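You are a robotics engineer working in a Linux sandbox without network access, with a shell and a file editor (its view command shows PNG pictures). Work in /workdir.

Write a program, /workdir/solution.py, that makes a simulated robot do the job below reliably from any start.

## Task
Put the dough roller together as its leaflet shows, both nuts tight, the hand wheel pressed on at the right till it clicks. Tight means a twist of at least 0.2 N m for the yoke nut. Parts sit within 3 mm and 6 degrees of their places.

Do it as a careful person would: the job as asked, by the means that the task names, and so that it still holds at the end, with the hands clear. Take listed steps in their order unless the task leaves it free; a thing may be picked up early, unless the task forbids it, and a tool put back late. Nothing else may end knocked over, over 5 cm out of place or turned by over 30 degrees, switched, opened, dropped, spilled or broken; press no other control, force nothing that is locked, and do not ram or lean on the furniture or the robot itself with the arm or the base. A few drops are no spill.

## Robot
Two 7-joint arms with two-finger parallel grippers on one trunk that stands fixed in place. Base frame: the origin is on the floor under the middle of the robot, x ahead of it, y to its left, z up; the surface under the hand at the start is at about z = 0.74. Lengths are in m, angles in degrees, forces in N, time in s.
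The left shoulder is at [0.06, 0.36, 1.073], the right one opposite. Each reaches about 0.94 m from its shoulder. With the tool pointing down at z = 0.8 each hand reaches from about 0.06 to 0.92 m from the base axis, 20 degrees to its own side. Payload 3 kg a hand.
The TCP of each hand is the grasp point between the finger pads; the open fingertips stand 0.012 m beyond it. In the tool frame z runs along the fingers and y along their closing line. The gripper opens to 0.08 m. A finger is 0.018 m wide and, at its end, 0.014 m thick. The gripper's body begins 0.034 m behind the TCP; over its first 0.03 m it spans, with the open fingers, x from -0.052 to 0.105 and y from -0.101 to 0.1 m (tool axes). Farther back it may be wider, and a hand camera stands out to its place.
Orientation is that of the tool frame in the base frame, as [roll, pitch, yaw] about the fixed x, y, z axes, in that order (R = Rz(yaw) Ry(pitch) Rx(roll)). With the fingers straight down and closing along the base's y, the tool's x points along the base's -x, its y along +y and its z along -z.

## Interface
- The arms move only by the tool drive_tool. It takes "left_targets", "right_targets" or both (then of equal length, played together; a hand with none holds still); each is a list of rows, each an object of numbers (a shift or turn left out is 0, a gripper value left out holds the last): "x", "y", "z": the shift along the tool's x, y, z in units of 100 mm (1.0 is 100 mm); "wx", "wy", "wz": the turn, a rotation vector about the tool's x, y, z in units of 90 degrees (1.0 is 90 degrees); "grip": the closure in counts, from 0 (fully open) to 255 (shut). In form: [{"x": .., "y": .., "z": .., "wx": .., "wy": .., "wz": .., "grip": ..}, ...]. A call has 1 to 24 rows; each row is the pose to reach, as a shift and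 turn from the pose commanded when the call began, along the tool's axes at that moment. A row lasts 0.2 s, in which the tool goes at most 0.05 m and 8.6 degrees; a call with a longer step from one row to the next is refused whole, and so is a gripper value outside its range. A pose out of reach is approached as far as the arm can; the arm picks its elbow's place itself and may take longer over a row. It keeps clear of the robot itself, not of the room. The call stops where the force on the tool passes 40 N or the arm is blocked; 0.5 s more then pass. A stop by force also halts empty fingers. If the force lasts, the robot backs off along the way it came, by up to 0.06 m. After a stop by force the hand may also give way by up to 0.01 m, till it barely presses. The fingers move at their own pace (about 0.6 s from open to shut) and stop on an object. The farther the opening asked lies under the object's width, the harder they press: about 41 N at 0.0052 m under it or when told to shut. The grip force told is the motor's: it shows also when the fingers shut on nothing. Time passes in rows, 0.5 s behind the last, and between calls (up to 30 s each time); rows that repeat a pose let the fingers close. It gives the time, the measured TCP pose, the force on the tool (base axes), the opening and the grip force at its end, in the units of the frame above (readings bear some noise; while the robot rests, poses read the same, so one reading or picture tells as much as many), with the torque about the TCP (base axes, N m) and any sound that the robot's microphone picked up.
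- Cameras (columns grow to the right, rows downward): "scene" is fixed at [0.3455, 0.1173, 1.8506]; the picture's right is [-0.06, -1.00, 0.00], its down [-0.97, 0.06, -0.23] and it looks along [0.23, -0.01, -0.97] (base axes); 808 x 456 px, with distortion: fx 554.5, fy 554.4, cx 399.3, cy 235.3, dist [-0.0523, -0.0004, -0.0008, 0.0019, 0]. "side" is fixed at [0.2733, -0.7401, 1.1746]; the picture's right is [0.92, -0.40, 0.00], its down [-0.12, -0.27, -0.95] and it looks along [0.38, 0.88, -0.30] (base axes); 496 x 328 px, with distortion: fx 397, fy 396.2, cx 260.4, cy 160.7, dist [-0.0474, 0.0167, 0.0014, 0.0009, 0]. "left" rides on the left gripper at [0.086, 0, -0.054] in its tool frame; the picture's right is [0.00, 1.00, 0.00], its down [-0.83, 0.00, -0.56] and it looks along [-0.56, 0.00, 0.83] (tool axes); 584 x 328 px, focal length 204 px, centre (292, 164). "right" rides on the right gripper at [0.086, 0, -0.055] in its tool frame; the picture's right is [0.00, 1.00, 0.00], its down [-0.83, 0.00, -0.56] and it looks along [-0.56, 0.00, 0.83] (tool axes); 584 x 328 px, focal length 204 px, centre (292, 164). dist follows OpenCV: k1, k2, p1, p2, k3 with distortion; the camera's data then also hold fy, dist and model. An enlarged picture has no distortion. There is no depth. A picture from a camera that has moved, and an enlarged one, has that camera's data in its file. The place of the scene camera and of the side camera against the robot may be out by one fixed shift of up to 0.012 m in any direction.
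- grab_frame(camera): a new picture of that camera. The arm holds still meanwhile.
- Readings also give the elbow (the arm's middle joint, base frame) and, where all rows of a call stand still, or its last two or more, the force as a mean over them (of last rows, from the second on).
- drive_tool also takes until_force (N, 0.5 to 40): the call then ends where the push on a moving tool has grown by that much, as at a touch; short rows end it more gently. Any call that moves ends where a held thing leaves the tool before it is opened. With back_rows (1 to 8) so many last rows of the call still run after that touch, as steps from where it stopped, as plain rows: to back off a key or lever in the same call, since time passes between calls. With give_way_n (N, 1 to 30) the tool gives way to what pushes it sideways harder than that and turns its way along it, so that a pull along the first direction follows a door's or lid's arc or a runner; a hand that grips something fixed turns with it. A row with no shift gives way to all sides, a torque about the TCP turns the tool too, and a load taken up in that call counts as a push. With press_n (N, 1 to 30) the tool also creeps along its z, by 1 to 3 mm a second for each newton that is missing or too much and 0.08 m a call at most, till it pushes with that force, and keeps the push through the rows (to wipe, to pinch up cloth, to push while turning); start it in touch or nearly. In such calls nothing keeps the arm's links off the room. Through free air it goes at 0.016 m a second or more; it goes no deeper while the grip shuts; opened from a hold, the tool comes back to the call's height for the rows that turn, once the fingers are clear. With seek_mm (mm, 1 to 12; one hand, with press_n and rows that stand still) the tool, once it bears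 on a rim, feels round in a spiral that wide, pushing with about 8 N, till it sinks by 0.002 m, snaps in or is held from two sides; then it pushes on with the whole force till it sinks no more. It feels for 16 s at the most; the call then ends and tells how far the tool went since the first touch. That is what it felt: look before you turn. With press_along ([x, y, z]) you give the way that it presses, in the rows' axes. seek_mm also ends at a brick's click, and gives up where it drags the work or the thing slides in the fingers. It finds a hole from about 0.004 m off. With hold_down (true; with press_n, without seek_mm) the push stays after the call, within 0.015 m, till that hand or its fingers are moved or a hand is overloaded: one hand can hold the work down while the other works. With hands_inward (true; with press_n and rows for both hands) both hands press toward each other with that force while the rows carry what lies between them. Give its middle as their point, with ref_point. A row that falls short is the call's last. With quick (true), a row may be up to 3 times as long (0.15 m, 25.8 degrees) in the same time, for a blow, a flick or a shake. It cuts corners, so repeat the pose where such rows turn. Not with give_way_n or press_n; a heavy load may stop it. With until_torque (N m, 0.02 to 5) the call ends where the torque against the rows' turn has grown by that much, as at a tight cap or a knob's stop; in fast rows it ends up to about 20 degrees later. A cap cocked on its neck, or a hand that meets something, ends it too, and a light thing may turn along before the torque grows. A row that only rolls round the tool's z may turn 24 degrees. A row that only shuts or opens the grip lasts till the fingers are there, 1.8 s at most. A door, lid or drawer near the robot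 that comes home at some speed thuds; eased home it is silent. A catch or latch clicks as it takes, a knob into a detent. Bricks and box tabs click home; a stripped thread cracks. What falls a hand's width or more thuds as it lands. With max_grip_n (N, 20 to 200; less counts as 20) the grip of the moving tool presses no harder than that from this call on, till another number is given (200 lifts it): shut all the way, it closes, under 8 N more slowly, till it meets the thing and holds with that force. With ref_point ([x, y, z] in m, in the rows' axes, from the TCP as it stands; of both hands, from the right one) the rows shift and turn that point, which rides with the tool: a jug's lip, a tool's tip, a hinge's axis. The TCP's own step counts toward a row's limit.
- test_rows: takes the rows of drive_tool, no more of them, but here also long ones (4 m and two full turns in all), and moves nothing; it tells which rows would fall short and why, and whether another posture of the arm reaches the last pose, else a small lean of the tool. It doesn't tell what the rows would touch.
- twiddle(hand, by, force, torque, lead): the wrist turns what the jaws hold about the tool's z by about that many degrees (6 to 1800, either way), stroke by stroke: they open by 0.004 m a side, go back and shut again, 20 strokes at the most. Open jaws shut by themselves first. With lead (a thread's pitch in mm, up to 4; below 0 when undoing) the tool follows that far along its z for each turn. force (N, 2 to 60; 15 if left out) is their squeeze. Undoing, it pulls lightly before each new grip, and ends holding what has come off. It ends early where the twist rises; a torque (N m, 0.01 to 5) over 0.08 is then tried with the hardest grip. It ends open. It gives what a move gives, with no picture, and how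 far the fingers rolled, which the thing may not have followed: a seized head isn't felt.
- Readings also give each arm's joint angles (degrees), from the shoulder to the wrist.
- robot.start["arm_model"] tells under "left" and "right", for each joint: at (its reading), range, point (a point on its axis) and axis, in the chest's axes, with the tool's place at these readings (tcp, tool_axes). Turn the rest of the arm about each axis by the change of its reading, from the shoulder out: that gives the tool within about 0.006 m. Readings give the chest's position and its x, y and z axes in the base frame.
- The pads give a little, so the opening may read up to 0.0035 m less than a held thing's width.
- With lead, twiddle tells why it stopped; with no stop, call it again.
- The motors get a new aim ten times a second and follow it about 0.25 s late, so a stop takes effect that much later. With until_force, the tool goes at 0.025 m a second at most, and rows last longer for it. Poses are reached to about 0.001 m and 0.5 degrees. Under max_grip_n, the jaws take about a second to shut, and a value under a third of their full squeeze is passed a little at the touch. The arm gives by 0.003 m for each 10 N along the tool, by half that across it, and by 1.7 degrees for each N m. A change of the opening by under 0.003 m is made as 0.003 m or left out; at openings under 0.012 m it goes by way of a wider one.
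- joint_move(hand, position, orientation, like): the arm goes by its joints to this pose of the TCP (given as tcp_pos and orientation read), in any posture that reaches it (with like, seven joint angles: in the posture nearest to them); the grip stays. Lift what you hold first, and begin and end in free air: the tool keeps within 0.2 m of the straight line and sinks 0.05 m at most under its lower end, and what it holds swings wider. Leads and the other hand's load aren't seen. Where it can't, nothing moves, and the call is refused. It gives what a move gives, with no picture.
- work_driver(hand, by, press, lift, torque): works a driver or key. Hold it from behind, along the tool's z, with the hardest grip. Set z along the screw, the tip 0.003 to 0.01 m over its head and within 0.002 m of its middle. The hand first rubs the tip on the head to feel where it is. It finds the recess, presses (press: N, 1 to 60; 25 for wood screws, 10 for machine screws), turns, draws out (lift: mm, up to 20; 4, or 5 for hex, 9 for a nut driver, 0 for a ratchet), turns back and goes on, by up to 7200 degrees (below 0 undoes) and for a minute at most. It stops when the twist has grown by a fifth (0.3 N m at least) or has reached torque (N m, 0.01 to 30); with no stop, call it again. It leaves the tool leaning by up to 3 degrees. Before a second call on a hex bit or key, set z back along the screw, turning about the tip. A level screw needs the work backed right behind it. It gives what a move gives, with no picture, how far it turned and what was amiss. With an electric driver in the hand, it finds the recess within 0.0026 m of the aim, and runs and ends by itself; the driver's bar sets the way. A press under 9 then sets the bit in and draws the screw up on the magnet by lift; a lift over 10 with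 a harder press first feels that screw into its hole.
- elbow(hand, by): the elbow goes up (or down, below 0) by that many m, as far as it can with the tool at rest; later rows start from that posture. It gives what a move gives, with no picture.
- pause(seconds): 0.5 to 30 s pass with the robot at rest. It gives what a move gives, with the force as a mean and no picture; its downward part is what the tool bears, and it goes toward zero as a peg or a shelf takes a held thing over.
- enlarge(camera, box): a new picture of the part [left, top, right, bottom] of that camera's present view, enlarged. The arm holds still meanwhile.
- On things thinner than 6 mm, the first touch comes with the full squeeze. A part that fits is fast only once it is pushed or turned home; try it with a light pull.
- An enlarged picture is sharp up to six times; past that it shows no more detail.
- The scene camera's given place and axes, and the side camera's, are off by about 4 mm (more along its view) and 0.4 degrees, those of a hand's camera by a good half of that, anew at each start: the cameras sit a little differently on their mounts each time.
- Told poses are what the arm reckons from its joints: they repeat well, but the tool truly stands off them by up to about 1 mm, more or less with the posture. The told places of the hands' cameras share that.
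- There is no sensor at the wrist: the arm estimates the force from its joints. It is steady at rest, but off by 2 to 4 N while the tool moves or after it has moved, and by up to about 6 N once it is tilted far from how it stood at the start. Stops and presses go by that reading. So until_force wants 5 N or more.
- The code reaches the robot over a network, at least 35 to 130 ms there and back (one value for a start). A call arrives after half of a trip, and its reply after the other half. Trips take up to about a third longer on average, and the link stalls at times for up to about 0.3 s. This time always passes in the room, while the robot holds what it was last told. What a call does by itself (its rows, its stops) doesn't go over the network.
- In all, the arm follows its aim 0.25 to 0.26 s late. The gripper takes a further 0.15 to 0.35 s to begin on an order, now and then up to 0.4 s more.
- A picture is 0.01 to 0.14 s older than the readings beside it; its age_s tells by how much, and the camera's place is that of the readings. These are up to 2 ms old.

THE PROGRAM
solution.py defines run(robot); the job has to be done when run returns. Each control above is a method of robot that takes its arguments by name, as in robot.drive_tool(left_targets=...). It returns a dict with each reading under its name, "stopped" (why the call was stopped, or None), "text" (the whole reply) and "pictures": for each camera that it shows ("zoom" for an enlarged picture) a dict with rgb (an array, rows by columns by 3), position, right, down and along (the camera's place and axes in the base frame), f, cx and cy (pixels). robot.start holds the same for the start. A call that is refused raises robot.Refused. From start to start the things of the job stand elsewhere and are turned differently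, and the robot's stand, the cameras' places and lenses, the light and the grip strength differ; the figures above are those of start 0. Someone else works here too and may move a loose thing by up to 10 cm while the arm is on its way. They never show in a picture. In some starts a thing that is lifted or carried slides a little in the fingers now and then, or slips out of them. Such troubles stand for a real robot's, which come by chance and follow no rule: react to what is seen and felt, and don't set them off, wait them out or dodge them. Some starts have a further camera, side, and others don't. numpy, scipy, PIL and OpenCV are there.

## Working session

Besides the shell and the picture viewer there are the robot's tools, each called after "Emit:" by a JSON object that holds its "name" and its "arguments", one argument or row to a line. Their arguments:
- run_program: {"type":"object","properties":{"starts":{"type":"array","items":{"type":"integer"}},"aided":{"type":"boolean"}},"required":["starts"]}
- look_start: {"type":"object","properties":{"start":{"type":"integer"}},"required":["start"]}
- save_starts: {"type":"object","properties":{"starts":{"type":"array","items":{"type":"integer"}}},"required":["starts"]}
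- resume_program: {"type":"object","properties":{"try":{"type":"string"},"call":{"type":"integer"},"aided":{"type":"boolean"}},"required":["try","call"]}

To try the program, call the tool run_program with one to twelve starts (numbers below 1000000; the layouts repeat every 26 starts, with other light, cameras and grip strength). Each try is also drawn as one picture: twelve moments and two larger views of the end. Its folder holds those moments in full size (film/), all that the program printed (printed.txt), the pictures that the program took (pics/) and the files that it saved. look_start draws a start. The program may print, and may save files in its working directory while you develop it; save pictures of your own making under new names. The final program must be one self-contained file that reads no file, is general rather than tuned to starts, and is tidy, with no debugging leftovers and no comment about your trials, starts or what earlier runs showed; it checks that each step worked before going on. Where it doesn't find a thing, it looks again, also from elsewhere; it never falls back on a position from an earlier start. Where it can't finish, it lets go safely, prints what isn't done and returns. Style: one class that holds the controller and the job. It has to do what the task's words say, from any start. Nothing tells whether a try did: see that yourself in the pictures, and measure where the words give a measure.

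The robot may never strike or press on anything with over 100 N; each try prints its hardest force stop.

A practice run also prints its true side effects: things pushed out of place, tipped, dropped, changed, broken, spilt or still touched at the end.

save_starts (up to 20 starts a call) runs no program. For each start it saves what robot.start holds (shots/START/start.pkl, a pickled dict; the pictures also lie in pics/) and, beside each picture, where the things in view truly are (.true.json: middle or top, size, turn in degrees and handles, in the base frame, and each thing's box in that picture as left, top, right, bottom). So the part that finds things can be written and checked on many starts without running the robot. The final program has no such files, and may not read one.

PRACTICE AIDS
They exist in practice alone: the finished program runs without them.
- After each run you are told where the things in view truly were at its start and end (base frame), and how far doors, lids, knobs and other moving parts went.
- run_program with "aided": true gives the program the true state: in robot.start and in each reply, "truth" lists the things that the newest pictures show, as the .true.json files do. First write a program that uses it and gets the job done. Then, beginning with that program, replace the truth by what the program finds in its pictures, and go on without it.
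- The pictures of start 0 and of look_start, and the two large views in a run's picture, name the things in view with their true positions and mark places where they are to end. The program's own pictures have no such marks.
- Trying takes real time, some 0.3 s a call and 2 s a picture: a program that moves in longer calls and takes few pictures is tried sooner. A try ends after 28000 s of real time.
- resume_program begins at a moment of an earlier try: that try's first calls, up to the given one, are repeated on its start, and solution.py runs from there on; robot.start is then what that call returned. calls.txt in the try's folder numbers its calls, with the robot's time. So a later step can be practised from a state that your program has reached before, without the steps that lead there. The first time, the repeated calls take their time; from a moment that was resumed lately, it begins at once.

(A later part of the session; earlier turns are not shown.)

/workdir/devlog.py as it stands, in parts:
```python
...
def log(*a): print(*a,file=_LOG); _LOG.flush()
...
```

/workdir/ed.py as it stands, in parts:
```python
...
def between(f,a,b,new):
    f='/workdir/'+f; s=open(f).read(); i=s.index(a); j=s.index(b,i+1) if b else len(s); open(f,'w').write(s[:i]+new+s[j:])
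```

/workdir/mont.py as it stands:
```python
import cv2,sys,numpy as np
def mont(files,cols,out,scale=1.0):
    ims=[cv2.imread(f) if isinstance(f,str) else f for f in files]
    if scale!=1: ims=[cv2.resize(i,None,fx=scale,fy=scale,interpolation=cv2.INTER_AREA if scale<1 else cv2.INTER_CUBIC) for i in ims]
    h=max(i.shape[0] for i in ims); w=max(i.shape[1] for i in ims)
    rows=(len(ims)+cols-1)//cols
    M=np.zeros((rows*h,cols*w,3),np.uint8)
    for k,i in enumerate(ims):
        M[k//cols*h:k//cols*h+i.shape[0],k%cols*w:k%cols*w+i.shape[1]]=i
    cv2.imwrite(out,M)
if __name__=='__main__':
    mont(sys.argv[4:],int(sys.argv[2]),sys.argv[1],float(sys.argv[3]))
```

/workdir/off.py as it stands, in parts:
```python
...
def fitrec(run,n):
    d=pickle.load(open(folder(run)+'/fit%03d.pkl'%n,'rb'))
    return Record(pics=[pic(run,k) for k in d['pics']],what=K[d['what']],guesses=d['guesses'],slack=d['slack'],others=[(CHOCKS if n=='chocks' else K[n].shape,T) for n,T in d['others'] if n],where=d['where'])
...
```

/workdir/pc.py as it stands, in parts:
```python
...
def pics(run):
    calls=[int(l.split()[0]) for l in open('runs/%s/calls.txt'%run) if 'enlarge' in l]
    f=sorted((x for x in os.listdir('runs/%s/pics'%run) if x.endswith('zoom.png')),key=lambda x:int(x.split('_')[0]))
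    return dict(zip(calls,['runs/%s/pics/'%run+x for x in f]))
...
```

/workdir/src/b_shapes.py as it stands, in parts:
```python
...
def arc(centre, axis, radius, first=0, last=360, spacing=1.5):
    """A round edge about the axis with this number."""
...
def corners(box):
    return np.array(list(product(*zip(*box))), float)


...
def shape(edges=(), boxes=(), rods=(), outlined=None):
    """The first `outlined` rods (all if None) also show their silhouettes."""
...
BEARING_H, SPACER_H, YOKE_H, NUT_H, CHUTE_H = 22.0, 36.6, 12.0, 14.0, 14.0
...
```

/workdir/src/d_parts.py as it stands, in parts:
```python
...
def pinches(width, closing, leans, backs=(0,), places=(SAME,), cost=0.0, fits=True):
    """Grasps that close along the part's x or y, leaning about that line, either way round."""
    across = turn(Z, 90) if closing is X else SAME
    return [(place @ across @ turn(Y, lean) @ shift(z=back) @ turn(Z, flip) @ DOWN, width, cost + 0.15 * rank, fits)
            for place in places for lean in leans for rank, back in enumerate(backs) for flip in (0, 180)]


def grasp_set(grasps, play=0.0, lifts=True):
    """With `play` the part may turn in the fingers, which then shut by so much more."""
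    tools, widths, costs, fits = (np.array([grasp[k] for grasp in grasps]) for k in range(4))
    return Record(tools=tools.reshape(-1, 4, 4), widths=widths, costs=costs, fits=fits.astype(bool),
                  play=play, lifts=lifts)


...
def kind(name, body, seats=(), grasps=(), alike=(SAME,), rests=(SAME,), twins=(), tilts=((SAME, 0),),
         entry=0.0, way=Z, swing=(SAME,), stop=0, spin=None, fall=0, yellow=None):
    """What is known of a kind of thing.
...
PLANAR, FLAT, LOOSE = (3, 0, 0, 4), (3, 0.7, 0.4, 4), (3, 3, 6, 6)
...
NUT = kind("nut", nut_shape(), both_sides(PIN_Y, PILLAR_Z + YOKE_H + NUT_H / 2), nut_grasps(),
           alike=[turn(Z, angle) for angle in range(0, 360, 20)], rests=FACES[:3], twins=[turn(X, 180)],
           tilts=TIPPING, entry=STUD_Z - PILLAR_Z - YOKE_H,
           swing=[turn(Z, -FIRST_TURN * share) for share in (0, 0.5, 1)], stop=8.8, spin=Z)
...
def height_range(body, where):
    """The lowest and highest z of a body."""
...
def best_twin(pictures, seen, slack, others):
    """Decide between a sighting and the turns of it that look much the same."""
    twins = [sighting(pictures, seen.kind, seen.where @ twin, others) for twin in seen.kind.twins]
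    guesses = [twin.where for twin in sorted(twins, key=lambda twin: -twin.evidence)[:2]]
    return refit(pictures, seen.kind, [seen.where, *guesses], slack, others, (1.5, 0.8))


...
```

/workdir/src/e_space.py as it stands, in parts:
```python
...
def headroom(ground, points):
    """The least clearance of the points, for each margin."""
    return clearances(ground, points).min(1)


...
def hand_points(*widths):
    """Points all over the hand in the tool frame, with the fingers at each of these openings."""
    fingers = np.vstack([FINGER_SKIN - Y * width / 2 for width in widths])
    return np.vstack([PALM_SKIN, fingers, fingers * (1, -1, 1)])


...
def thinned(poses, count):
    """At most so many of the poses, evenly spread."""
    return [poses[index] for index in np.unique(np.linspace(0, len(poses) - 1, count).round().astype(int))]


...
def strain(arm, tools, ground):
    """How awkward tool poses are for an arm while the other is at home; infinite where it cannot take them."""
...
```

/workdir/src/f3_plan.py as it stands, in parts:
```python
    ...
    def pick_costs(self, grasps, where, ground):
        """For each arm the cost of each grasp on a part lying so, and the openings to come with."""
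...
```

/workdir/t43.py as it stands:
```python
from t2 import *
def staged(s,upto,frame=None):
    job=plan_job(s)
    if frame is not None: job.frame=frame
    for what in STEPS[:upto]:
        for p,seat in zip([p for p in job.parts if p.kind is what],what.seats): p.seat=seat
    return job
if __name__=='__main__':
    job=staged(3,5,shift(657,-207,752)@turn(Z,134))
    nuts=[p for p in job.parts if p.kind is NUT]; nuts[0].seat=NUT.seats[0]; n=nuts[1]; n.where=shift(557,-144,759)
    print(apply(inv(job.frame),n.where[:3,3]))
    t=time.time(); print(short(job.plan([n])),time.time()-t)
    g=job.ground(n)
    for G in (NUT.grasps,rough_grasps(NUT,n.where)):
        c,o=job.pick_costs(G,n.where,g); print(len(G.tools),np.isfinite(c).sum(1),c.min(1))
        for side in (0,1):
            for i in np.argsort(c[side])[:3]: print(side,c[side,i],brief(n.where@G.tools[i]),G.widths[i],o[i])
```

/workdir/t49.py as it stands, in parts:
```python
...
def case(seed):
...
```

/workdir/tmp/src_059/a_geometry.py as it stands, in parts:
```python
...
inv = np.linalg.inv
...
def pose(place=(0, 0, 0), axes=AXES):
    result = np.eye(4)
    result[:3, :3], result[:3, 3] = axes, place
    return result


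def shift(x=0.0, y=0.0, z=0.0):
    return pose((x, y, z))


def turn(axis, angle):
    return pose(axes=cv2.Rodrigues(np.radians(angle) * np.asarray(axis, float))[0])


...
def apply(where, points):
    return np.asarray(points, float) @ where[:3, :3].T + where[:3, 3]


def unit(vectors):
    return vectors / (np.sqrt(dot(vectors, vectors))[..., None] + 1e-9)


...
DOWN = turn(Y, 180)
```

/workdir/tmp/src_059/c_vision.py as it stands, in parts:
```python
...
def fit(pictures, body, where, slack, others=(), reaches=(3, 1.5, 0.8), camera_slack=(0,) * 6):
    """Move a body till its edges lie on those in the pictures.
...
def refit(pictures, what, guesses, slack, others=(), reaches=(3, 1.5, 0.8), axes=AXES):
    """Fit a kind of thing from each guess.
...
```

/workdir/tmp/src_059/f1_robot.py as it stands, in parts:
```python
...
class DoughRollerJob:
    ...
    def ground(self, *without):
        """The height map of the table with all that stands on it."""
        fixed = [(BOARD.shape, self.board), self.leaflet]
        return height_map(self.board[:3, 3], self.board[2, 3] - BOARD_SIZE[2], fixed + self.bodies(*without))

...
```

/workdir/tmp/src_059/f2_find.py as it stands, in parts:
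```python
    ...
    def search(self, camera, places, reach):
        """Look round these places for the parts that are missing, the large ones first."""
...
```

View /workdir/v/m.png

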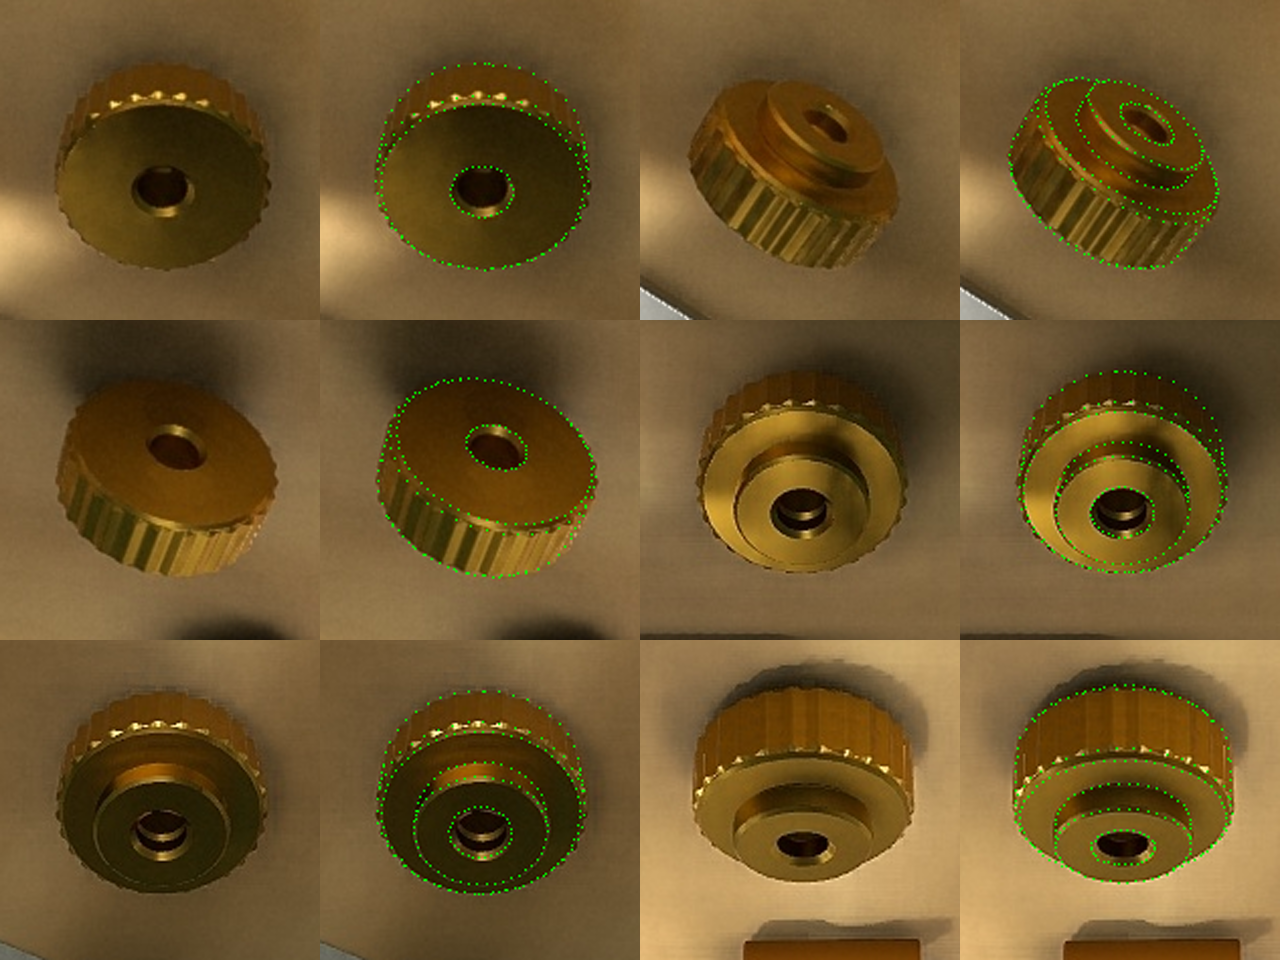

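```bash
cd /workdir; export OMP_NUM_THREADS=1; cat > t54.py <<'E'
from off import *
def nut3(zb,rb,rt,rh,ch,rf):
    rings=((7,13.25,1.2),(7,4.1,.8),(7-ch,14.,2.),(zb+ch,14.,2.),(zb,rf,1.2),(zb,rb,1.2),(-7,rt,1.2),(-7,rh,.8))
    rods=[((0,0,zb+ch),2,14.,7-zb-2*ch),((0,0,-7),2,min(rb,rt),7+zb),((0,0,zb),2,13.2,7-zb)]
    return shape([arc((0,0,z),2,r,spacing=s) for z,r,s in rings],rods=rods,outlined=2)
R=[fitrec('062_start83',n) for n in (10,13,16,21,24,27,30,35,38,41,44,49)]
def score(P):
    k=kind('nut',nut3(*P),spin=Z); S=[refit(r.pics,k,[r.where],FLAT,r.others) for r in R]
    return sum(s.evidence for s in S),[round(s.where[2,3],1) for s in S],[round(s.share,2) for s in S]
P=[-3.5,8.7,8.7,4.1,1.0,13.25]; best=score(P); print(P,best)
for step in (0.4,0.2,0.2,0.1):
    for i in range(6):
        for d in (-step,step):
            Q=list(P); Q[i]=round(Q[i]+d,2); s=score(Q)
            if s[0]>best[0]: P,best=Q,s
    print(P,best)
E
python3 t54.py | sed 's/np.float64//g'
```

```text
[-3.5, 8.7, 8.7, 4.1, 1.0, 13.25] ((583.8500834146492), [(759.3), (759.6), (758.8), (765.6), (765.7), (766.2), (766.8), (759.4), (760.2), (760.0), (760.0), (766.0)], [(0.46), (0.62), (0.55), (0.49), (0.44), (0.46), (0.6), (0.5), (0.57), (0.57), (0.56), (0.51)])
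[-3.1, 8.7, 8.3, 4.1, 1.0, 13.25] ((623.0913350324448), [(759.5), (759.7), (759.0), (765.6), (766.0), (766.4), (766.9), (759.4), (760.2), (760.2), (760.3), (766.1)], [(0.48), (0.64), (0.56), (0.45), (0.44), (0.49), (0.64), (0.5), (0.59), (0.61), (0.58), (0.51)])
[-3.1, 8.9, 8.5, 4.3, 1.0, 13.25] ((630.1730725728295), [(759.5), (759.7), (759.0), (765.7), (765.9), (766.4), (766.6), (759.5), (760.1), (760.0), (760.1), (766.1)], [(0.48), (0.64), (0.56), (0.49), (0.44), (0.49), (0.64), (0.49), (0.59), (0.59), (0.57), (0.54)])
[-3.1, 8.9, 8.5, 4.3, 1.0, 13.25] ((630.1730725728295), [(759.5), (759.7), (759.0), (765.7), (765.9), (766.4), (766.6), (759.5), (760.1), (760.0), (760.1), (766.1)], [(0.48), (0.64), (0.56), (0.49), (0.44), (0.49), (0.64), (0.49), (0.59), (0.59), (0.57), (0.54)])
[-3.2, 8.9, 8.5, 4.3, 1.0, 13.25] ((631.2771350805174), [(759.4), (759.7), (759.0), (765.6), (765.8), (766.4), (766.7), (759.5), (760.1), (760.0), (760.0), (766.1)], [(0.47), (0.63), (0.56), (0.49), (0.44), (0.48), (0.64), (0.49), (0.59), (0.59), (0.56), (0.53)])
```

```bash
cd /workdir; export OMP_NUM_THREADS=1; python3 - <<'E'
from ed import *
between('src/b_shapes.py','    rings = ((7, 13.25','def chute_shape','''    rings = ((7, 13.25, 1.2), (7, 4.1, 0.8), (6, 14.0, 2.0), (-2.1, 14.0, 2.0), (-3.1, 13.25, 1.2),
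             (-3.1, 8.9, 1.2), (-7, 8.5, 1.2), (-7, 4.1, 0.8))
    rods = [((0, 0, -2.1), 2, 14.0, 8.1), ((0, 0, -7), 2, 8.6, 3.9), ((0, 0, -3.1), 2, 13.2, 10.1)]
    return shape([arc((0, 0, z), 2, radius, spacing=spacing) for z, radius, spacing in rings], rods=rods, outlined=2)


''')
E
cat > t55.py <<'E'
from off import *
import re
def old_shape():
    edges = [arc((0, 0, k * z), 2, radius, spacing=spacing) for k in (-1, 1) for z, radius, spacing in ((7, 13.25, 1.2), (7, 4.1, 0.8), (6, 14.0, 2.0))]
    return shape(edges, rods=[((0, 0, -6), 2, 14.0, 12), ((0, 0, -7), 2, 13.2, NUT_H)], outlined=1)
OLD=kind('nut',old_shape(),spin=Z); res={}
for f in sorted(glob.glob('runs/058*/log.txt')+glob.glob('runs/04[34]*/log.txt')+glob.glob('runs/031*/log.txt')):
    run=f.split('/')[1]; ctx=''; seenp=set()
    for l in open(f):
        m=re.match(r' *> (\w+)',l)
        if m: ctx=m.group(1)+(' scene' if ' scene ' in l else '')
        m=re.search(r'fit(\d+) p(\d+) nut ([\d.]+)',l)
        if m and m.group(2) not in seenp and float(m.group(3))>0.25:
            seenp.add(m.group(2))
            try: r=fitrec(run,int(m.group(1)))
            except Exception: continue
            ax=AXES if ctx not in('sight','set_down') else r.pics[0].fingers[0][1][:3,[2,0,1]]
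            o,n=[refit(r.pics,k,r.guesses,r.slack,r.others,axes=ax) for k in (OLD,NUT)]
            tw=best_twin(r.pics,n,r.slack,r.others) if 'locate' in ctx else n
            fl=refit(r.pics,NUT,[n.where@turn(X,180)],r.slack,r.others)
            res.setdefault(ctx,[]).append((o.share,n.share,o.evidence,n.evidence,n.evidence-fl.evidence,tw.where[2,2]<0,*(n.where[:3,3]-o.where[:3,3])))
for k,v in res.items():
    v=np.array(v,float); print(k,len(v)); print('  cols oshare nshare oev nev margin flipped dx dy dz'); print(np.percentile(v,(0,5,50,95,100),axis=0))
E
time python3 t55.py
```

```text
locate 57
  cols oshare nshare oev nev margin flipped dx dy dz
[[ 0.33  0.32 13.47 18.36 26.55  0.   -0.42 -0.18 -0.06]
 [ 0.43  0.45 29.73 32.97 33.31  0.   -0.09 -0.05 -0.03]
 [ 0.59  0.62 52.13 55.16 58.14  0.   -0.    0.01  0.02]
 [ 0.69  0.72 64.5  66.81 69.18  0.    0.06  0.11  0.13]
 [ 0.7   0.73 65.31 67.9  72.06  0.    0.08  0.13  0.27]]
sight 102
  cols oshare nshare oev nev margin flipped dx dy dz
[[ 0.28  0.45 23.25 32.42 35.84  0.   -0.2  -0.2  -0.11]
 [ 0.34  0.48 25.46 39.01 37.81  0.   -0.12 -0.13 -0.07]
 [ 0.46  0.58 34.45 49.87 53.81  0.    0.02 -0.02  0.02]
 [ 0.55  0.64 44.63 58.18 78.09  0.    0.22  0.14  0.1 ]
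 [ 0.58  0.69 46.46 63.56 83.24  0.    0.37  0.22  0.12]]
check_seat 51
  cols oshare nshare oev nev margin flipped dx dy dz
[[ 0.34  0.37 13.6  17.05 25.33  0.   -0.21 -0.19 -2.45]
 [ 0.41  0.42 23.44 26.13 35.81  0.   -0.12 -0.12 -0.11]
 [ 0.56  0.61 49.36 54.42 45.5   0.   -0.04 -0.02  0.05]
 [ 0.65  0.69 59.37 64.6  49.21  0.    0.13  0.1   0.16]
 [ 0.68  0.69 64.34 65.57 50.5   0.    0.68  1.12  0.2 ]]
locate scene 59
  cols oshare nshare oev nev margin flipped dx dy dz
[[ 0.34  0.36 20.99 21.   13.85  0.   -0.18 -0.05  0.  ]
 [ 0.39  0.43 24.83 33.66 23.8   0.   -0.07 -0.04  0.  ]
 [ 0.58  0.6  52.74 55.61 39.25  0.   -0.   -0.    0.  ]
 [ 0.68  0.69 69.52 69.65 44.61  0.    0.1   0.05  0.  ]
 [ 0.74  0.72 71.33 71.5  46.61  0.    0.18  0.08  0.  ]]
set_down 2
  cols oshare nshare oev nev margin flipped dx dy dz
[[ 0.45  0.52 35.   46.85 37.21  0.    0.01 -0.05 -0.04]
 [ 0.46  0.53 35.97 47.33 38.28  0.    0.02 -0.04 -0.03]
 [ 0.56  0.61 44.72 51.66 47.96  0.    0.04 -0.01  0.01]
 [ 0.66  0.69 53.46 55.98 57.64  0.    0.07  0.03  0.05]
 [ 0.67  0.7  54.44 56.46 58.72  0.    0.08  0.03  0.06]]
real	0m46.429s
user	0m45.977s
sys	0m0.200s
```

```bash
cd /workdir; export OMP_NUM_THREADS=1; cat t13.py; cat emu.py | head -40; ls runs/01[78]*/survey.pkl
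```

```text
from emu import *
def tr(job):
    T=truths(job); out={}
    for t in T:
        c=np.array(t['centre'])*1000; W=shift(*c)@turn(Z,t['yaw'])
        if t['name']=='roller frame': out['frame']=shift(z=-66)@W
        if t['name']=='drive roller': out['board']=W@turn(Z,-90)@shift(-9)@shift(275,-120,-20)
    return out
def emu_survey(n):
    job=emu_job(n); job.clear_view=lambda:None; T=tr(job)
    job.find_board(); job.find_leaflet(); job.find_frame()
    change=pose(T['frame'][:3,3]-job.frame[:3,3]); job.scene.trim=inv(job.scene.mount)@change@job.scene.mount@job.scene.trim
    job.frame,job.board=change@job.frame,change@job.board; job.leaflet=job.leaflet[0],change@job.leaflet[1]
    job.find_parts(); return job
LOG=[]
_conv=convincing
def convincing(p,s):
    r=_conv(p,s); LOG.append((s,r,p)); return r
import off; off.convincing=convincing
if __name__=='__main__':
  for n in map(int,sys.argv[1:]):
    t0=time.time(); LOG.clear(); job=emu_survey(n); out=[]; T=truths(job)
    for s,r,p in LOG:
        c=apply(s.where,{DRIVE.name:(9,0,0),WHEEL.name:(10,0,0)}.get(s.kind.name,(0,0,0)))
        t=min(T,key=lambda t:norm(np.array(t['centre'])*1000-c)); d=c-np.array(t['centre'])*1000; ok=KN.get(t['name']) is s.kind and norm(d)<15
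        used=any(i.where is s.where for i in job.parts)
        tilt=np.degrees(np.arccos(abs(s.where[2,2]))); 
        if ok: out.append('%s%s %.2f/%.0f d%.0f'%('' if used else '~',s.kind.name[:3],s.share,s.evidence,norm(d))+(' tilt %.0f/%.0f'%(tilt,t['tilt']) if s.kind not in(DRIVE,PRESSURE,WHEEL) and max(tilt,t['tilt'])>3 else '')+(' UPSIDE' if s.where[2,2]<-.5 else ''))
        elif used or s.share>0.25 and 'earing' not in t['name']: out.append('[%s %s %.2f%s]'%('WRONG' if used else 'x',s.kind.name[:3],s.share,' on '+t['name'][-6:] if norm(d)<40 else ''))
    print(n,'%.0fs %dpics'%(time.time()-t0,job.robot.n),'MISSING' if len(job.parts)<13 else '',' | '.join(out),flush=True)
    dump(job,'tmp/layout%d.pkl'%n)
from off import *
SV={int(p.split('start')[1].split('/')[0])%26:p for p in glob.glob('/workdir/runs/01[78]_start*/survey.pkl')}
class Fake:
    """scene-only robot made of stored tiles"""
    def __init__(s,n):
        s.d=d=pickle.load(open(SV[n],'rb')); s.start=d['start']; s.n=0
        s.tiles=[dict(t,rgb=cv2.imdecode(t['rgb'],1)) for t in d['tiles']]
    def enlarge(s,camera,box):
        assert camera=='scene'; s.n+=1
        c=s.start['pictures']['scene']; k=c['dist'][0]
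        def und(p):
            q=(np.array(p,float)-(c['cx'],c['cy']))/c['f']; x=q
            for _ in range(4): x=q/(1+k*x@x)
            return x
        a,b=und(box[:2]),und(box[2:]); f=min(808/(b-a)[0],455/(b-a)[1]); m=(a+b)/2; cx,cy=404-f*m[0],227.5-f*m[1]
        out=None
        for t in [s.d['wide'],*s.tiles]:
            r=f/t['f']; img=t['rgb']
            if r<0.8: img=cv2.GaussianBlur(img,(0,0),0.35/r)
            M=np.array([[r,0,cx-.5-r*(t['cx']-.5)],[0,r,cy-.5-r*(t['cy']-.5)]])
            if out is None:
                out=cv2.warpAffine(img,M,(808,455),flags=cv2.INTER_CUBIC,borderMode=cv2.BORDER_REPLICATE); base=out.astype(np.float32); 
                if r<1.15: break
                continue
            w=cv2.warpAffine(img,M,(808,455),flags=cv2.INTER_CUBIC); k_=cv2.erode(cv2.warpAffine(np.ones(img.shape[:2],np.uint8),M,(808,455),flags=cv2.INTER_NEAREST),np.ones((5,5)))>0
            if k_.sum()>100:
                g=(base[k_].mean(0)/w[k_].mean(0)); out[k_]=np.clip(w[k_]*g,0,255)
        return dict(text='',pictures=dict(zoom=dict(s.d['wide'],rgb=out,f=f,cx=cx,cy=cy)))
def emu_job(n):
    job=DoughRollerJob(Fake(n)); job.clear_view=lambda p:None; job.make_way=lambda a:None; job.in_reach=lambda *a:True; job.travel=lambda *a:False
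    return job
def truths(job): return list({(t['name'],tuple(t['centre'])):t for t in job.robot.d['truth']}.values())
if __name__=='__main__':
    mont([pickle.load(open(SV[n],'rb'))['first']['rgb'][...,::-1] for n in range(13) if n!=6],3,'v/m.png',0.6)
runs/017_start6/survey.pkl
runs/018_start0/survey.pkl
runs/018_start10/survey.pkl
runs/018_start11/survey.pkl
runs/018_start27/survey.pkl
runs/018_start28/survey.pkl
runs/018_start3/survey.pkl
runs/018_start30/survey.pkl
runs/018_start34/survey.pkl
runs/018_start35/survey.pkl
runs/018_start38/survey.pkl
runs/018_start5/survey.pkl
runs/018_start7/survey.pkl
```

```bash
cd /workdir; export OMP_NUM_THREADS=1; sed -e "s/job.clear_view=lambda:None; T=tr/job.clear_view=lambda:None; T=tr/" -e "/dump(job/d" t13.py > t13b.py; (python3 t13b.py 0 1 2 3 4 5 6 > tmp/s_a.txt 2>&1 &); python3 t13b.py 7 8 9 10 11 12 > tmp/s_b.txt 2>&1; sleep 25; cat tmp/s_a.txt tmp/s_b.txt | python3 -c "
import sys
for l in sys.stdin:
    p=l.strip().split(' | '); print(p[0][:22], [x for x in p if 'nut' in x or 'WRONG' in x])"
```

```text
0 18s 27pics  dri 0.47 ['nut 0.68/69 d1', 'nut 0.56/48 d1']
1 16s 27pics  dri 0.46 ['nut 0.62/63 d0', 'nut 0.58/58 d1']
2 19s 28pics  dri 0.45 ['nut 0.62/61 d0', 'nut 0.52/45 d0']
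3 14s 27pics  dri 0.40 ['nut 0.68/66 d1', 'nut 0.59/49 d1']
4 29s 38pics  dri 0.41 ['nut 0.56/48 d0', 'nut 0.43/33 d2']
5 17s 27pics  dri 0.38 ['nut 0.66/60 d0', 'nut 0.65/59 d0']
6 16s 26pics  dri 0.36 ['nut 0.55/49 d1', 'nut 0.53/46 d2']
7 19s 28pics  dri 0.46 ['nut 0.66/65 d2', 'nut 0.67/66 d2']
8 27s 38pics MISSING ~ ['nut 0.68/65 d1', 'nut 0.68/68 d0']
9 18s 28pics  dri 0.28 ['nut 0.64/62 d0', 'nut 0.62/59 d2']
10 15s 26pics  dri 0.5 ['nut 0.69/69 d2', 'nut 0.64/62 d2']
11 17s 28pics  dri 0.4 ['nut 0.63/61 d1', 'nut 0.58/54 d2']
12 18s 28pics  dri 0.4 ['nut 0.61/56 d2', 'nut 0.59/52 d2']
```

```bash
cd /workdir; export OMP_NUM_THREADS=1; grep MISSING tmp/s_b.txt | cut -c1-600; (python3 t2.py 0 1 2 3 4 5 > tmp/n2_a.txt 2>&1 &); python3 t2.py 6 7 8 9 10 11 12 > tmp/n2_b.txt 2>&1; sleep 20; diff <(cat tmp/new_t2_a.txt tmp/new_t2_b.txt | sort -n | cut -d' ' -f1,3-) <(cat tmp/n2_a.txt tmp/n2_b.txt | sort -n | cut -d' ' -f1,3-) | cut -c1-330; cat tmp/new_t2_[ab].txt | sort -n | cut -d' ' -f2 | tr '\n' ' '; echo; cat tmp/n2_[ab].txt | sort -n| cut -d' ' -f2 | tr '\n' ' '
```

```text
8 27s 38pics MISSING ~dri 0.37/77 d1 | [x dri 0.36 on roller] | pre 0.57/108 d1 | chu 0.62/136 d1 | chu 0.62/121 d1 | han 0.37/124 d2 | yok 0.70/93 d1 | yok 0.72/97 d0 | spa 0.62/80 d0 | spa 0.65/89 d0 | bea 0.50/57 d0 | bea 0.52/55 d0 | nut 0.68/65 d1 | nut 0.68/68 d0
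1c1
< 0 bea:l4 rough(bea l 32 m90) relay(bea r 10 m90) bea:l5 dri:l1 spa:r0 spa:l1 pre:l0 yok:l0 yok:r1 nut:r0 nut:l0 chu:l0 chu:l1 han:r1
---
> 0 bea:l4 rough(bea l 32 m90) relay(bea r 9 m90) bea:l5 dri:l1 spa:r0 spa:l1 pre:l0 yok:l0 yok:r1 nut:r0 nut:l0 chu:l0 chu:l1 han:r1
6,7c6,7
< 5 bea:l5 bea:l6 dri:l1 spa:l1 spa:l3 pre:l0 yok:l0 yok:l1 nut:l2 relay(nut r 7 m0) nut:l0 chu:l1 chu:l2 han:l0
< 6 bea:l8 relay(bea l 33 m90) relay(bea r 12 m90) bea:l6 dri:l0 spa:l0 spa:l5 pre:l0 yok:l2 yok:l4 nut:l2 nut:l3 chu:l1 chu:l1 han:l0
---
> 5 bea:l5 bea:l6 dri:l1 spa:l1 spa:l3 pre:l0 yok:l0 yok:l1 nut:l2 relay(nut l 3 m0) nut:l0 chu:l1 chu:l2 han:l0
> 6 bea:l8 relay(bea l 33 m90) relay(bea l 10 m90) bea:l6 dri:l0 spa:l0 spa:l5 pre:l0 yok:l2 yok:l4 nut:l2 nut:l3 chu:l1 chu:l1 han:l0
10c10
< 9 bea:l4 relay(bea l 32 m90) relay(bea l 7 m90) bea:r4 relay(pre l 2 m0) drag(dri l 6 m0) drag(dri l 7 m0) relay(dri l 13 m0) dri:l0 spa:l0 relay(spa l 2 m0) spa:l0 pre:l0 yok:r0 yok:l2 nut:l0 nut:l3 chu:l0 chu:r1 han:r1
---
> 9 bea:l4 relay(bea l 32 m90) relay(bea r 7 m90) bea:r4 relay(pre l 2 m0) drag(dri l 6 m0) drag(dri l 7 m0) relay(dri l 13 m0) dri:l0 spa:l0 relay(spa l 2 m0) spa:l0 pre:l0 yok:r0 yok:l2 nut:l0 nut:l3 chu:l0 chu:r1 han:r1
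15s 41s 14s 22s 34s 12s 13s 24s 15s 50s 38s 12s 12s 
16s 38s 11s 20s 33s 13s 13s 23s 14s 44s 35s 12s 12s 
```

```bash
cd /workdir; export OMP_NUM_THREADS=1; cat > t56.py <<'E'
from t49 import *
import off
def rough2(what, where):
    points = apply(where, corners(what.shape.bounds))
    places = [shift(*where[:2, 3], points[:, 2].max() - d) @ turn(Z, yaw) for yaw in range(0, 180, 6) for d in (6,1)]
    widths = [np.ptp(points @ place[:3, 1]) for place in places]
    grasps = []
    for place, width in zip(places, widths):
        if width < 70 and what.shape.radius < 40:
            grasps += pinches(width, Y, range(-64,65,8), (2, 8, 11), [inv(where) @ place], 0, fits=False)
    return grasp_set(grasps)
def touch(job,item,g):
    """shut fingertips on the part's top anywhere"""
    what=item.kind; top=height_range(what.shape,item.where)[1]; pts=apply(item.where,what.shape.edges[:,:3]); pts=pts[pts[:,2]>top-1]
    c=item.where[:3,3]; spots=[p+unit((c-p)*(1,1,0))*2 for p in thinned(list(pts),10)]
    P=hand_points(0); n=0
    for yaw,lean,roll in product(range(0,360,15),range(-64,65,8),(0,-15,15)):
        A=turn(Z,yaw)@turn(X,roll)@turn(Y,lean)@DOWN; tips=apply(A,[(x,0,12) for x in (-9,9)]); low=tips[tips[:,2].argmin()]
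        T=np.array([pose(s-low)@A for s in spots]); ok=np.isfinite([strain(a,T,g) for a in job.arms]).any(0)
        for t in T[ok]:
            if headroom(g,apply(t,P[::3]))[0]>1: return True
    return False
for l in open(sys.argv[1]):
    if 'FAIL' not in l: continue
    seed=int(l.split()[0]); s,job,item=case(seed); g=job.ground(item); what=item.kind
    a=np.isfinite(job.pick_costs(what.grasps,item.where,g)[0]).any()
    G=rough2(what,item.where); b=len(G.tools) and np.isfinite(job.pick_costs(G,item.where,g)[0]).any()
    print(' '.join(l.split()[:8])[:48],'| own',int(a),'rough2',int(b),'touch',int(touch(job,item,g)),flush=True)
E
python3 t56.py tmp/mc1.txt > tmp/r1.txt 2>&1 & timeout 570 python3 t56.py tmp/mc2.txt > tmp/r2.txt 2>&1; wait; cat tmp/r[12].txt | sed 's/.*| //' | sort | uniq -c; grep -h "rough2 1\|own 1" tmp/r[12].txt; echo; grep -h "rough2 0 touch 1" tmp/r[12].txt
```

```text
     24 own 0 rough2 0 touch 0
     42 own 0 rough2 0 touch 1
     14 own 0 rough2 1 touch 1
      1 own 1 rough2 0 touch 1
      2 own 1 rough2 1 touch 1
12 FAIL L7 spacer [19. 64. 32.] up | own 0 rough2 1 touch 1
15 FAIL L12 nut [192. 12. 7.] up | own 1 rough2 1 touch 1
16 FAIL L7 yoke [-93. 23. 20.] up | own 0 rough2 1 touch 1
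67 FAIL L10 yoke [ 91. -45. 20.] | own 0 rough2 1 touch 1
87 FAIL L8 yoke [122. 40. 6.] up | own 0 rough2 1 touch 1
96 FAIL L10 nut [ 84. -49. 21.] | own 0 rough2 1 touch 1
103 FAIL L7 spacer [-76. 48. 32.] up | own 0 rough2 1 touch 1
126 FAIL L3 bearing [36. 6. 31.] up | own 0 rough2 1 touch 1
132 FAIL L11 bearing [ 20. -20. 25.] | own 0 rough2 1 touch 1
138 FAIL L8 yoke [19. 64. 20.] up | own 0 rough2 1 touch 1
162 FAIL L6 bearing [-11. 4. 25.] up | own 0 rough2 1 touch 1
173 FAIL L10 bearing [ 24. -12. 25.] | own 0 rough2 1 touch 1
178 FAIL L7 nut [-145. 24. 14.] up | own 1 rough2 1 touch 1
188 FAIL L5 bearing [-11. -18. 25.] up | own 0 rough2 1 touch 1
194 FAIL L12 chute [ 36. -49. 21.] | own 1 rough2 0 touch 1
200 FAIL L0 nut [-23. 62. 21.] up | own 0 rough2 1 touch 1
241 FAIL L5 spacer [ -4. -59. 32.] | own 0 rough2 1 touch 1

8 FAIL L9 spacer [ 5. -36. 32.] | own 0 rough2 0 touch 1
9 FAIL L5 chute [-26. -33. 21.] up | own 0 rough2 0 touch 1
37 FAIL L2 nut [ -5. -34. 28.] | own 0 rough2 0 touch 1
44 FAIL L8 bearing [-37. 14. 25.] up | own 0 rough2 0 touch 1
48 FAIL L1 spacer [21. 53. 32.] up | own 0 rough2 0 touch 1
53 FAIL L9 bearing [52. 8. 25.] up | own 0 rough2 0 touch 1
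54 FAIL L4 spacer [-10. 53. 26.] up | own 0 rough2 0 touch 1
60 FAIL L2 spacer [ -7. -29. 32.] | own 0 rough2 0 touch 1
61 FAIL L5 spacer [ 4. -55. 32.] | own 0 rough2 0 touch 1
66 FAIL L12 chute [-8. 26. 21.] up | own 0 rough2 0 touch 1
69 FAIL L0 yoke [14. 37. 20.] up | own 0 rough2 0 touch 1
71 FAIL L12 spacer [-22. -31. 32.] up | own 0 rough2 0 touch 1
75 FAIL L8 spacer [-30. -21. 31.] up | own 0 rough2 0 touch 1
81 FAIL L0 yoke [-21. 45. 20.] up | own 0 rough2 0 touch 1
95 FAIL L5 yoke [ -6. -73. 20.] | own 0 rough2 0 touch 1
107 FAIL L1 nut [ 1. -29. 21.] | own 0 rough2 0 touch 1
109 FAIL L7 yoke [-90. -63. 20.] up | own 0 rough2 0 touch 1
130 FAIL L9 yoke [ 88. -34. 20.] | own 0 rough2 0 touch 1
134 FAIL L10 chute [ 1. 47. 21.] | own 0 rough2 0 touch 1
135 FAIL L6 yoke [-10. -31. 24.] up | own 0 rough2 0 touch 1
142 FAIL L0 bearing [-42. -3. 31.] up | own 0 rough2 0 touch 1
145 FAIL L6 nut [-30. -62. 21.] up | own 0 rough2 0 touch 1
152 FAIL L8 spacer [ -6. -40. 26.] | own 0 rough2 0 touch 1
165 FAIL L7 yoke [ 4. 32. 20.] | own 0 rough2 0 touch 1
168 FAIL L5 spacer [-5. 26. 31.] up | own 0 rough2 0 touch 1
177 FAIL L8 yoke [ 3. 15. 20.] | own 0 rough2 0 touch 1
179 FAIL L12 chute [ 5. -42. 21.] | own 0 rough2 0 touch 1
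194 FAIL L12 chute [ 36. -49. 21.] | own 1 rough2 0 touch 1
197 FAIL L12 chute [-37. -58. 21.] up | own 0 rough2 0 touch 1
201 FAIL L3 chute [31. 28. 21.] up | own 0 rough2 0 touch 1
208 FAIL L11 chute [ -5. -35. 21.] | own 0 rough2 0 touch 1
209 FAIL L9 spacer [-22. 27. 32.] up | own 0 rough2 0 touch 1
228 FAIL L8 nut [-13. 34. 21.] up | own 0 rough2 0 touch 1
237 FAIL L10 yoke [-25. 34. 20.] up | own 0 rough2 0 touch 1
240 FAIL L11 nut [-15. -35. 21.] up | own 0 rough2 0 touch 1
253 FAIL L7 spacer [17. 22. 31.] up | own 0 rough2 0 touch 1
262 FAIL L9 chute [ 4. 44. 21.] | own 0 rough2 0 touch 1
266 FAIL L5 spacer [-25. -29. 32.] up | own 0 rough2 0 touch 1
272 FAIL L1 yoke [-25. 34. 20.] up | own 0 rough2 0 touch 1
274 FAIL L6 chute [ 3. -27. 21.] | own 0 rough2 0 touch 1
281 FAIL L6 yoke [ -4. -40. 20.] | own 0 rough2 0 touch 1
292 FAIL L12 nut [109. 33. 7.] up | own 0 rough2 0 touch 1
298 FAIL L6 yoke [-7. 28. 20.] up | own 0 rough2 0 touch 1
```

```bash
cd /workdir && ls && wc -l src/*.py && cat build.sh && python3 lint.py
```

```text
build.sh
cal_left0.pkl
cams.py
chk.py
chk58.py
dev.py
devlog.py
e1.py
e10.py
e11.py
e12.py
e13.py
e2.py
e3.py
e4.py
e5.py
e6.py
e7.py
e8.py
e9.py
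ed.py
empty.py
emu.py
ex1.py
ex2.py
ex3.py
ex4.py
exlib.py
g1.py
g1b.py
g2.py
geo.py
kin_test.py
lg.py
lint.py
mont.py
off.py
pc.py
pics
pm.py
probe.py
runs
sf.py
shots
show.py
solution.py
src
start0
strokes.py
t1.py
t10.py
t11.py
t12.py
t13.py
t13b.py
t14.py
t15.py
t16.py
t17.py
t18.py
t19.py
t2.py
t20.py
t21.py
t22.py
t23.py
t24.py
t25.py
t26.py
t27.py
t28.py
t29.py
t3.py
t30.py
t31.py
t32.py
t33.py
t34.py
t35.py
t36.py
t37.py
t38.py
t39.py
t4.py
t40.py
t41.py
t42.py
t43.py
t44.py
t45.py
t46.py
t47.py
t48.py
t49.py
t5.py
t50.py
t51.py
t52.py
t53.py
t54.py
t55.py
t56.py
t6.py
t7.py
t8.py
t9.py
t_kin.py
t_v1.py
t_v2.py
tmp
v
x1.py
x10.py
x11.py
x12.py
x2.py
x3.py
x30.py
x31.py
x32.py
x33.py
x34.py
x35.py
x4.py
x5.py
x6.py
x7.py
x8.py
x9.py
    88 src/a_geometry.py
   243 src/b_shapes.py
   262 src/c_vision.py
   274 src/d_parts.py
   284 src/e_space.py
   224 src/f1_robot.py
   153 src/f2_find.py
   215 src/f3_plan.py
   389 src/f4_work.py
  2132 total
#!/bin/sh
# build.sh -> final ; build.sh x.py -> dev build with logging and x.py
cd /workdir
if [ -z "$1" ]; then cat src/*.py > solution.py; else cat src/*.py devlog.py "$@" > solution.py; fi
python3 -c "import ast;ast.parse(open('solution.py').read())"
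unused ['__init__']
no doc: ['__init__']
2132 lines
```

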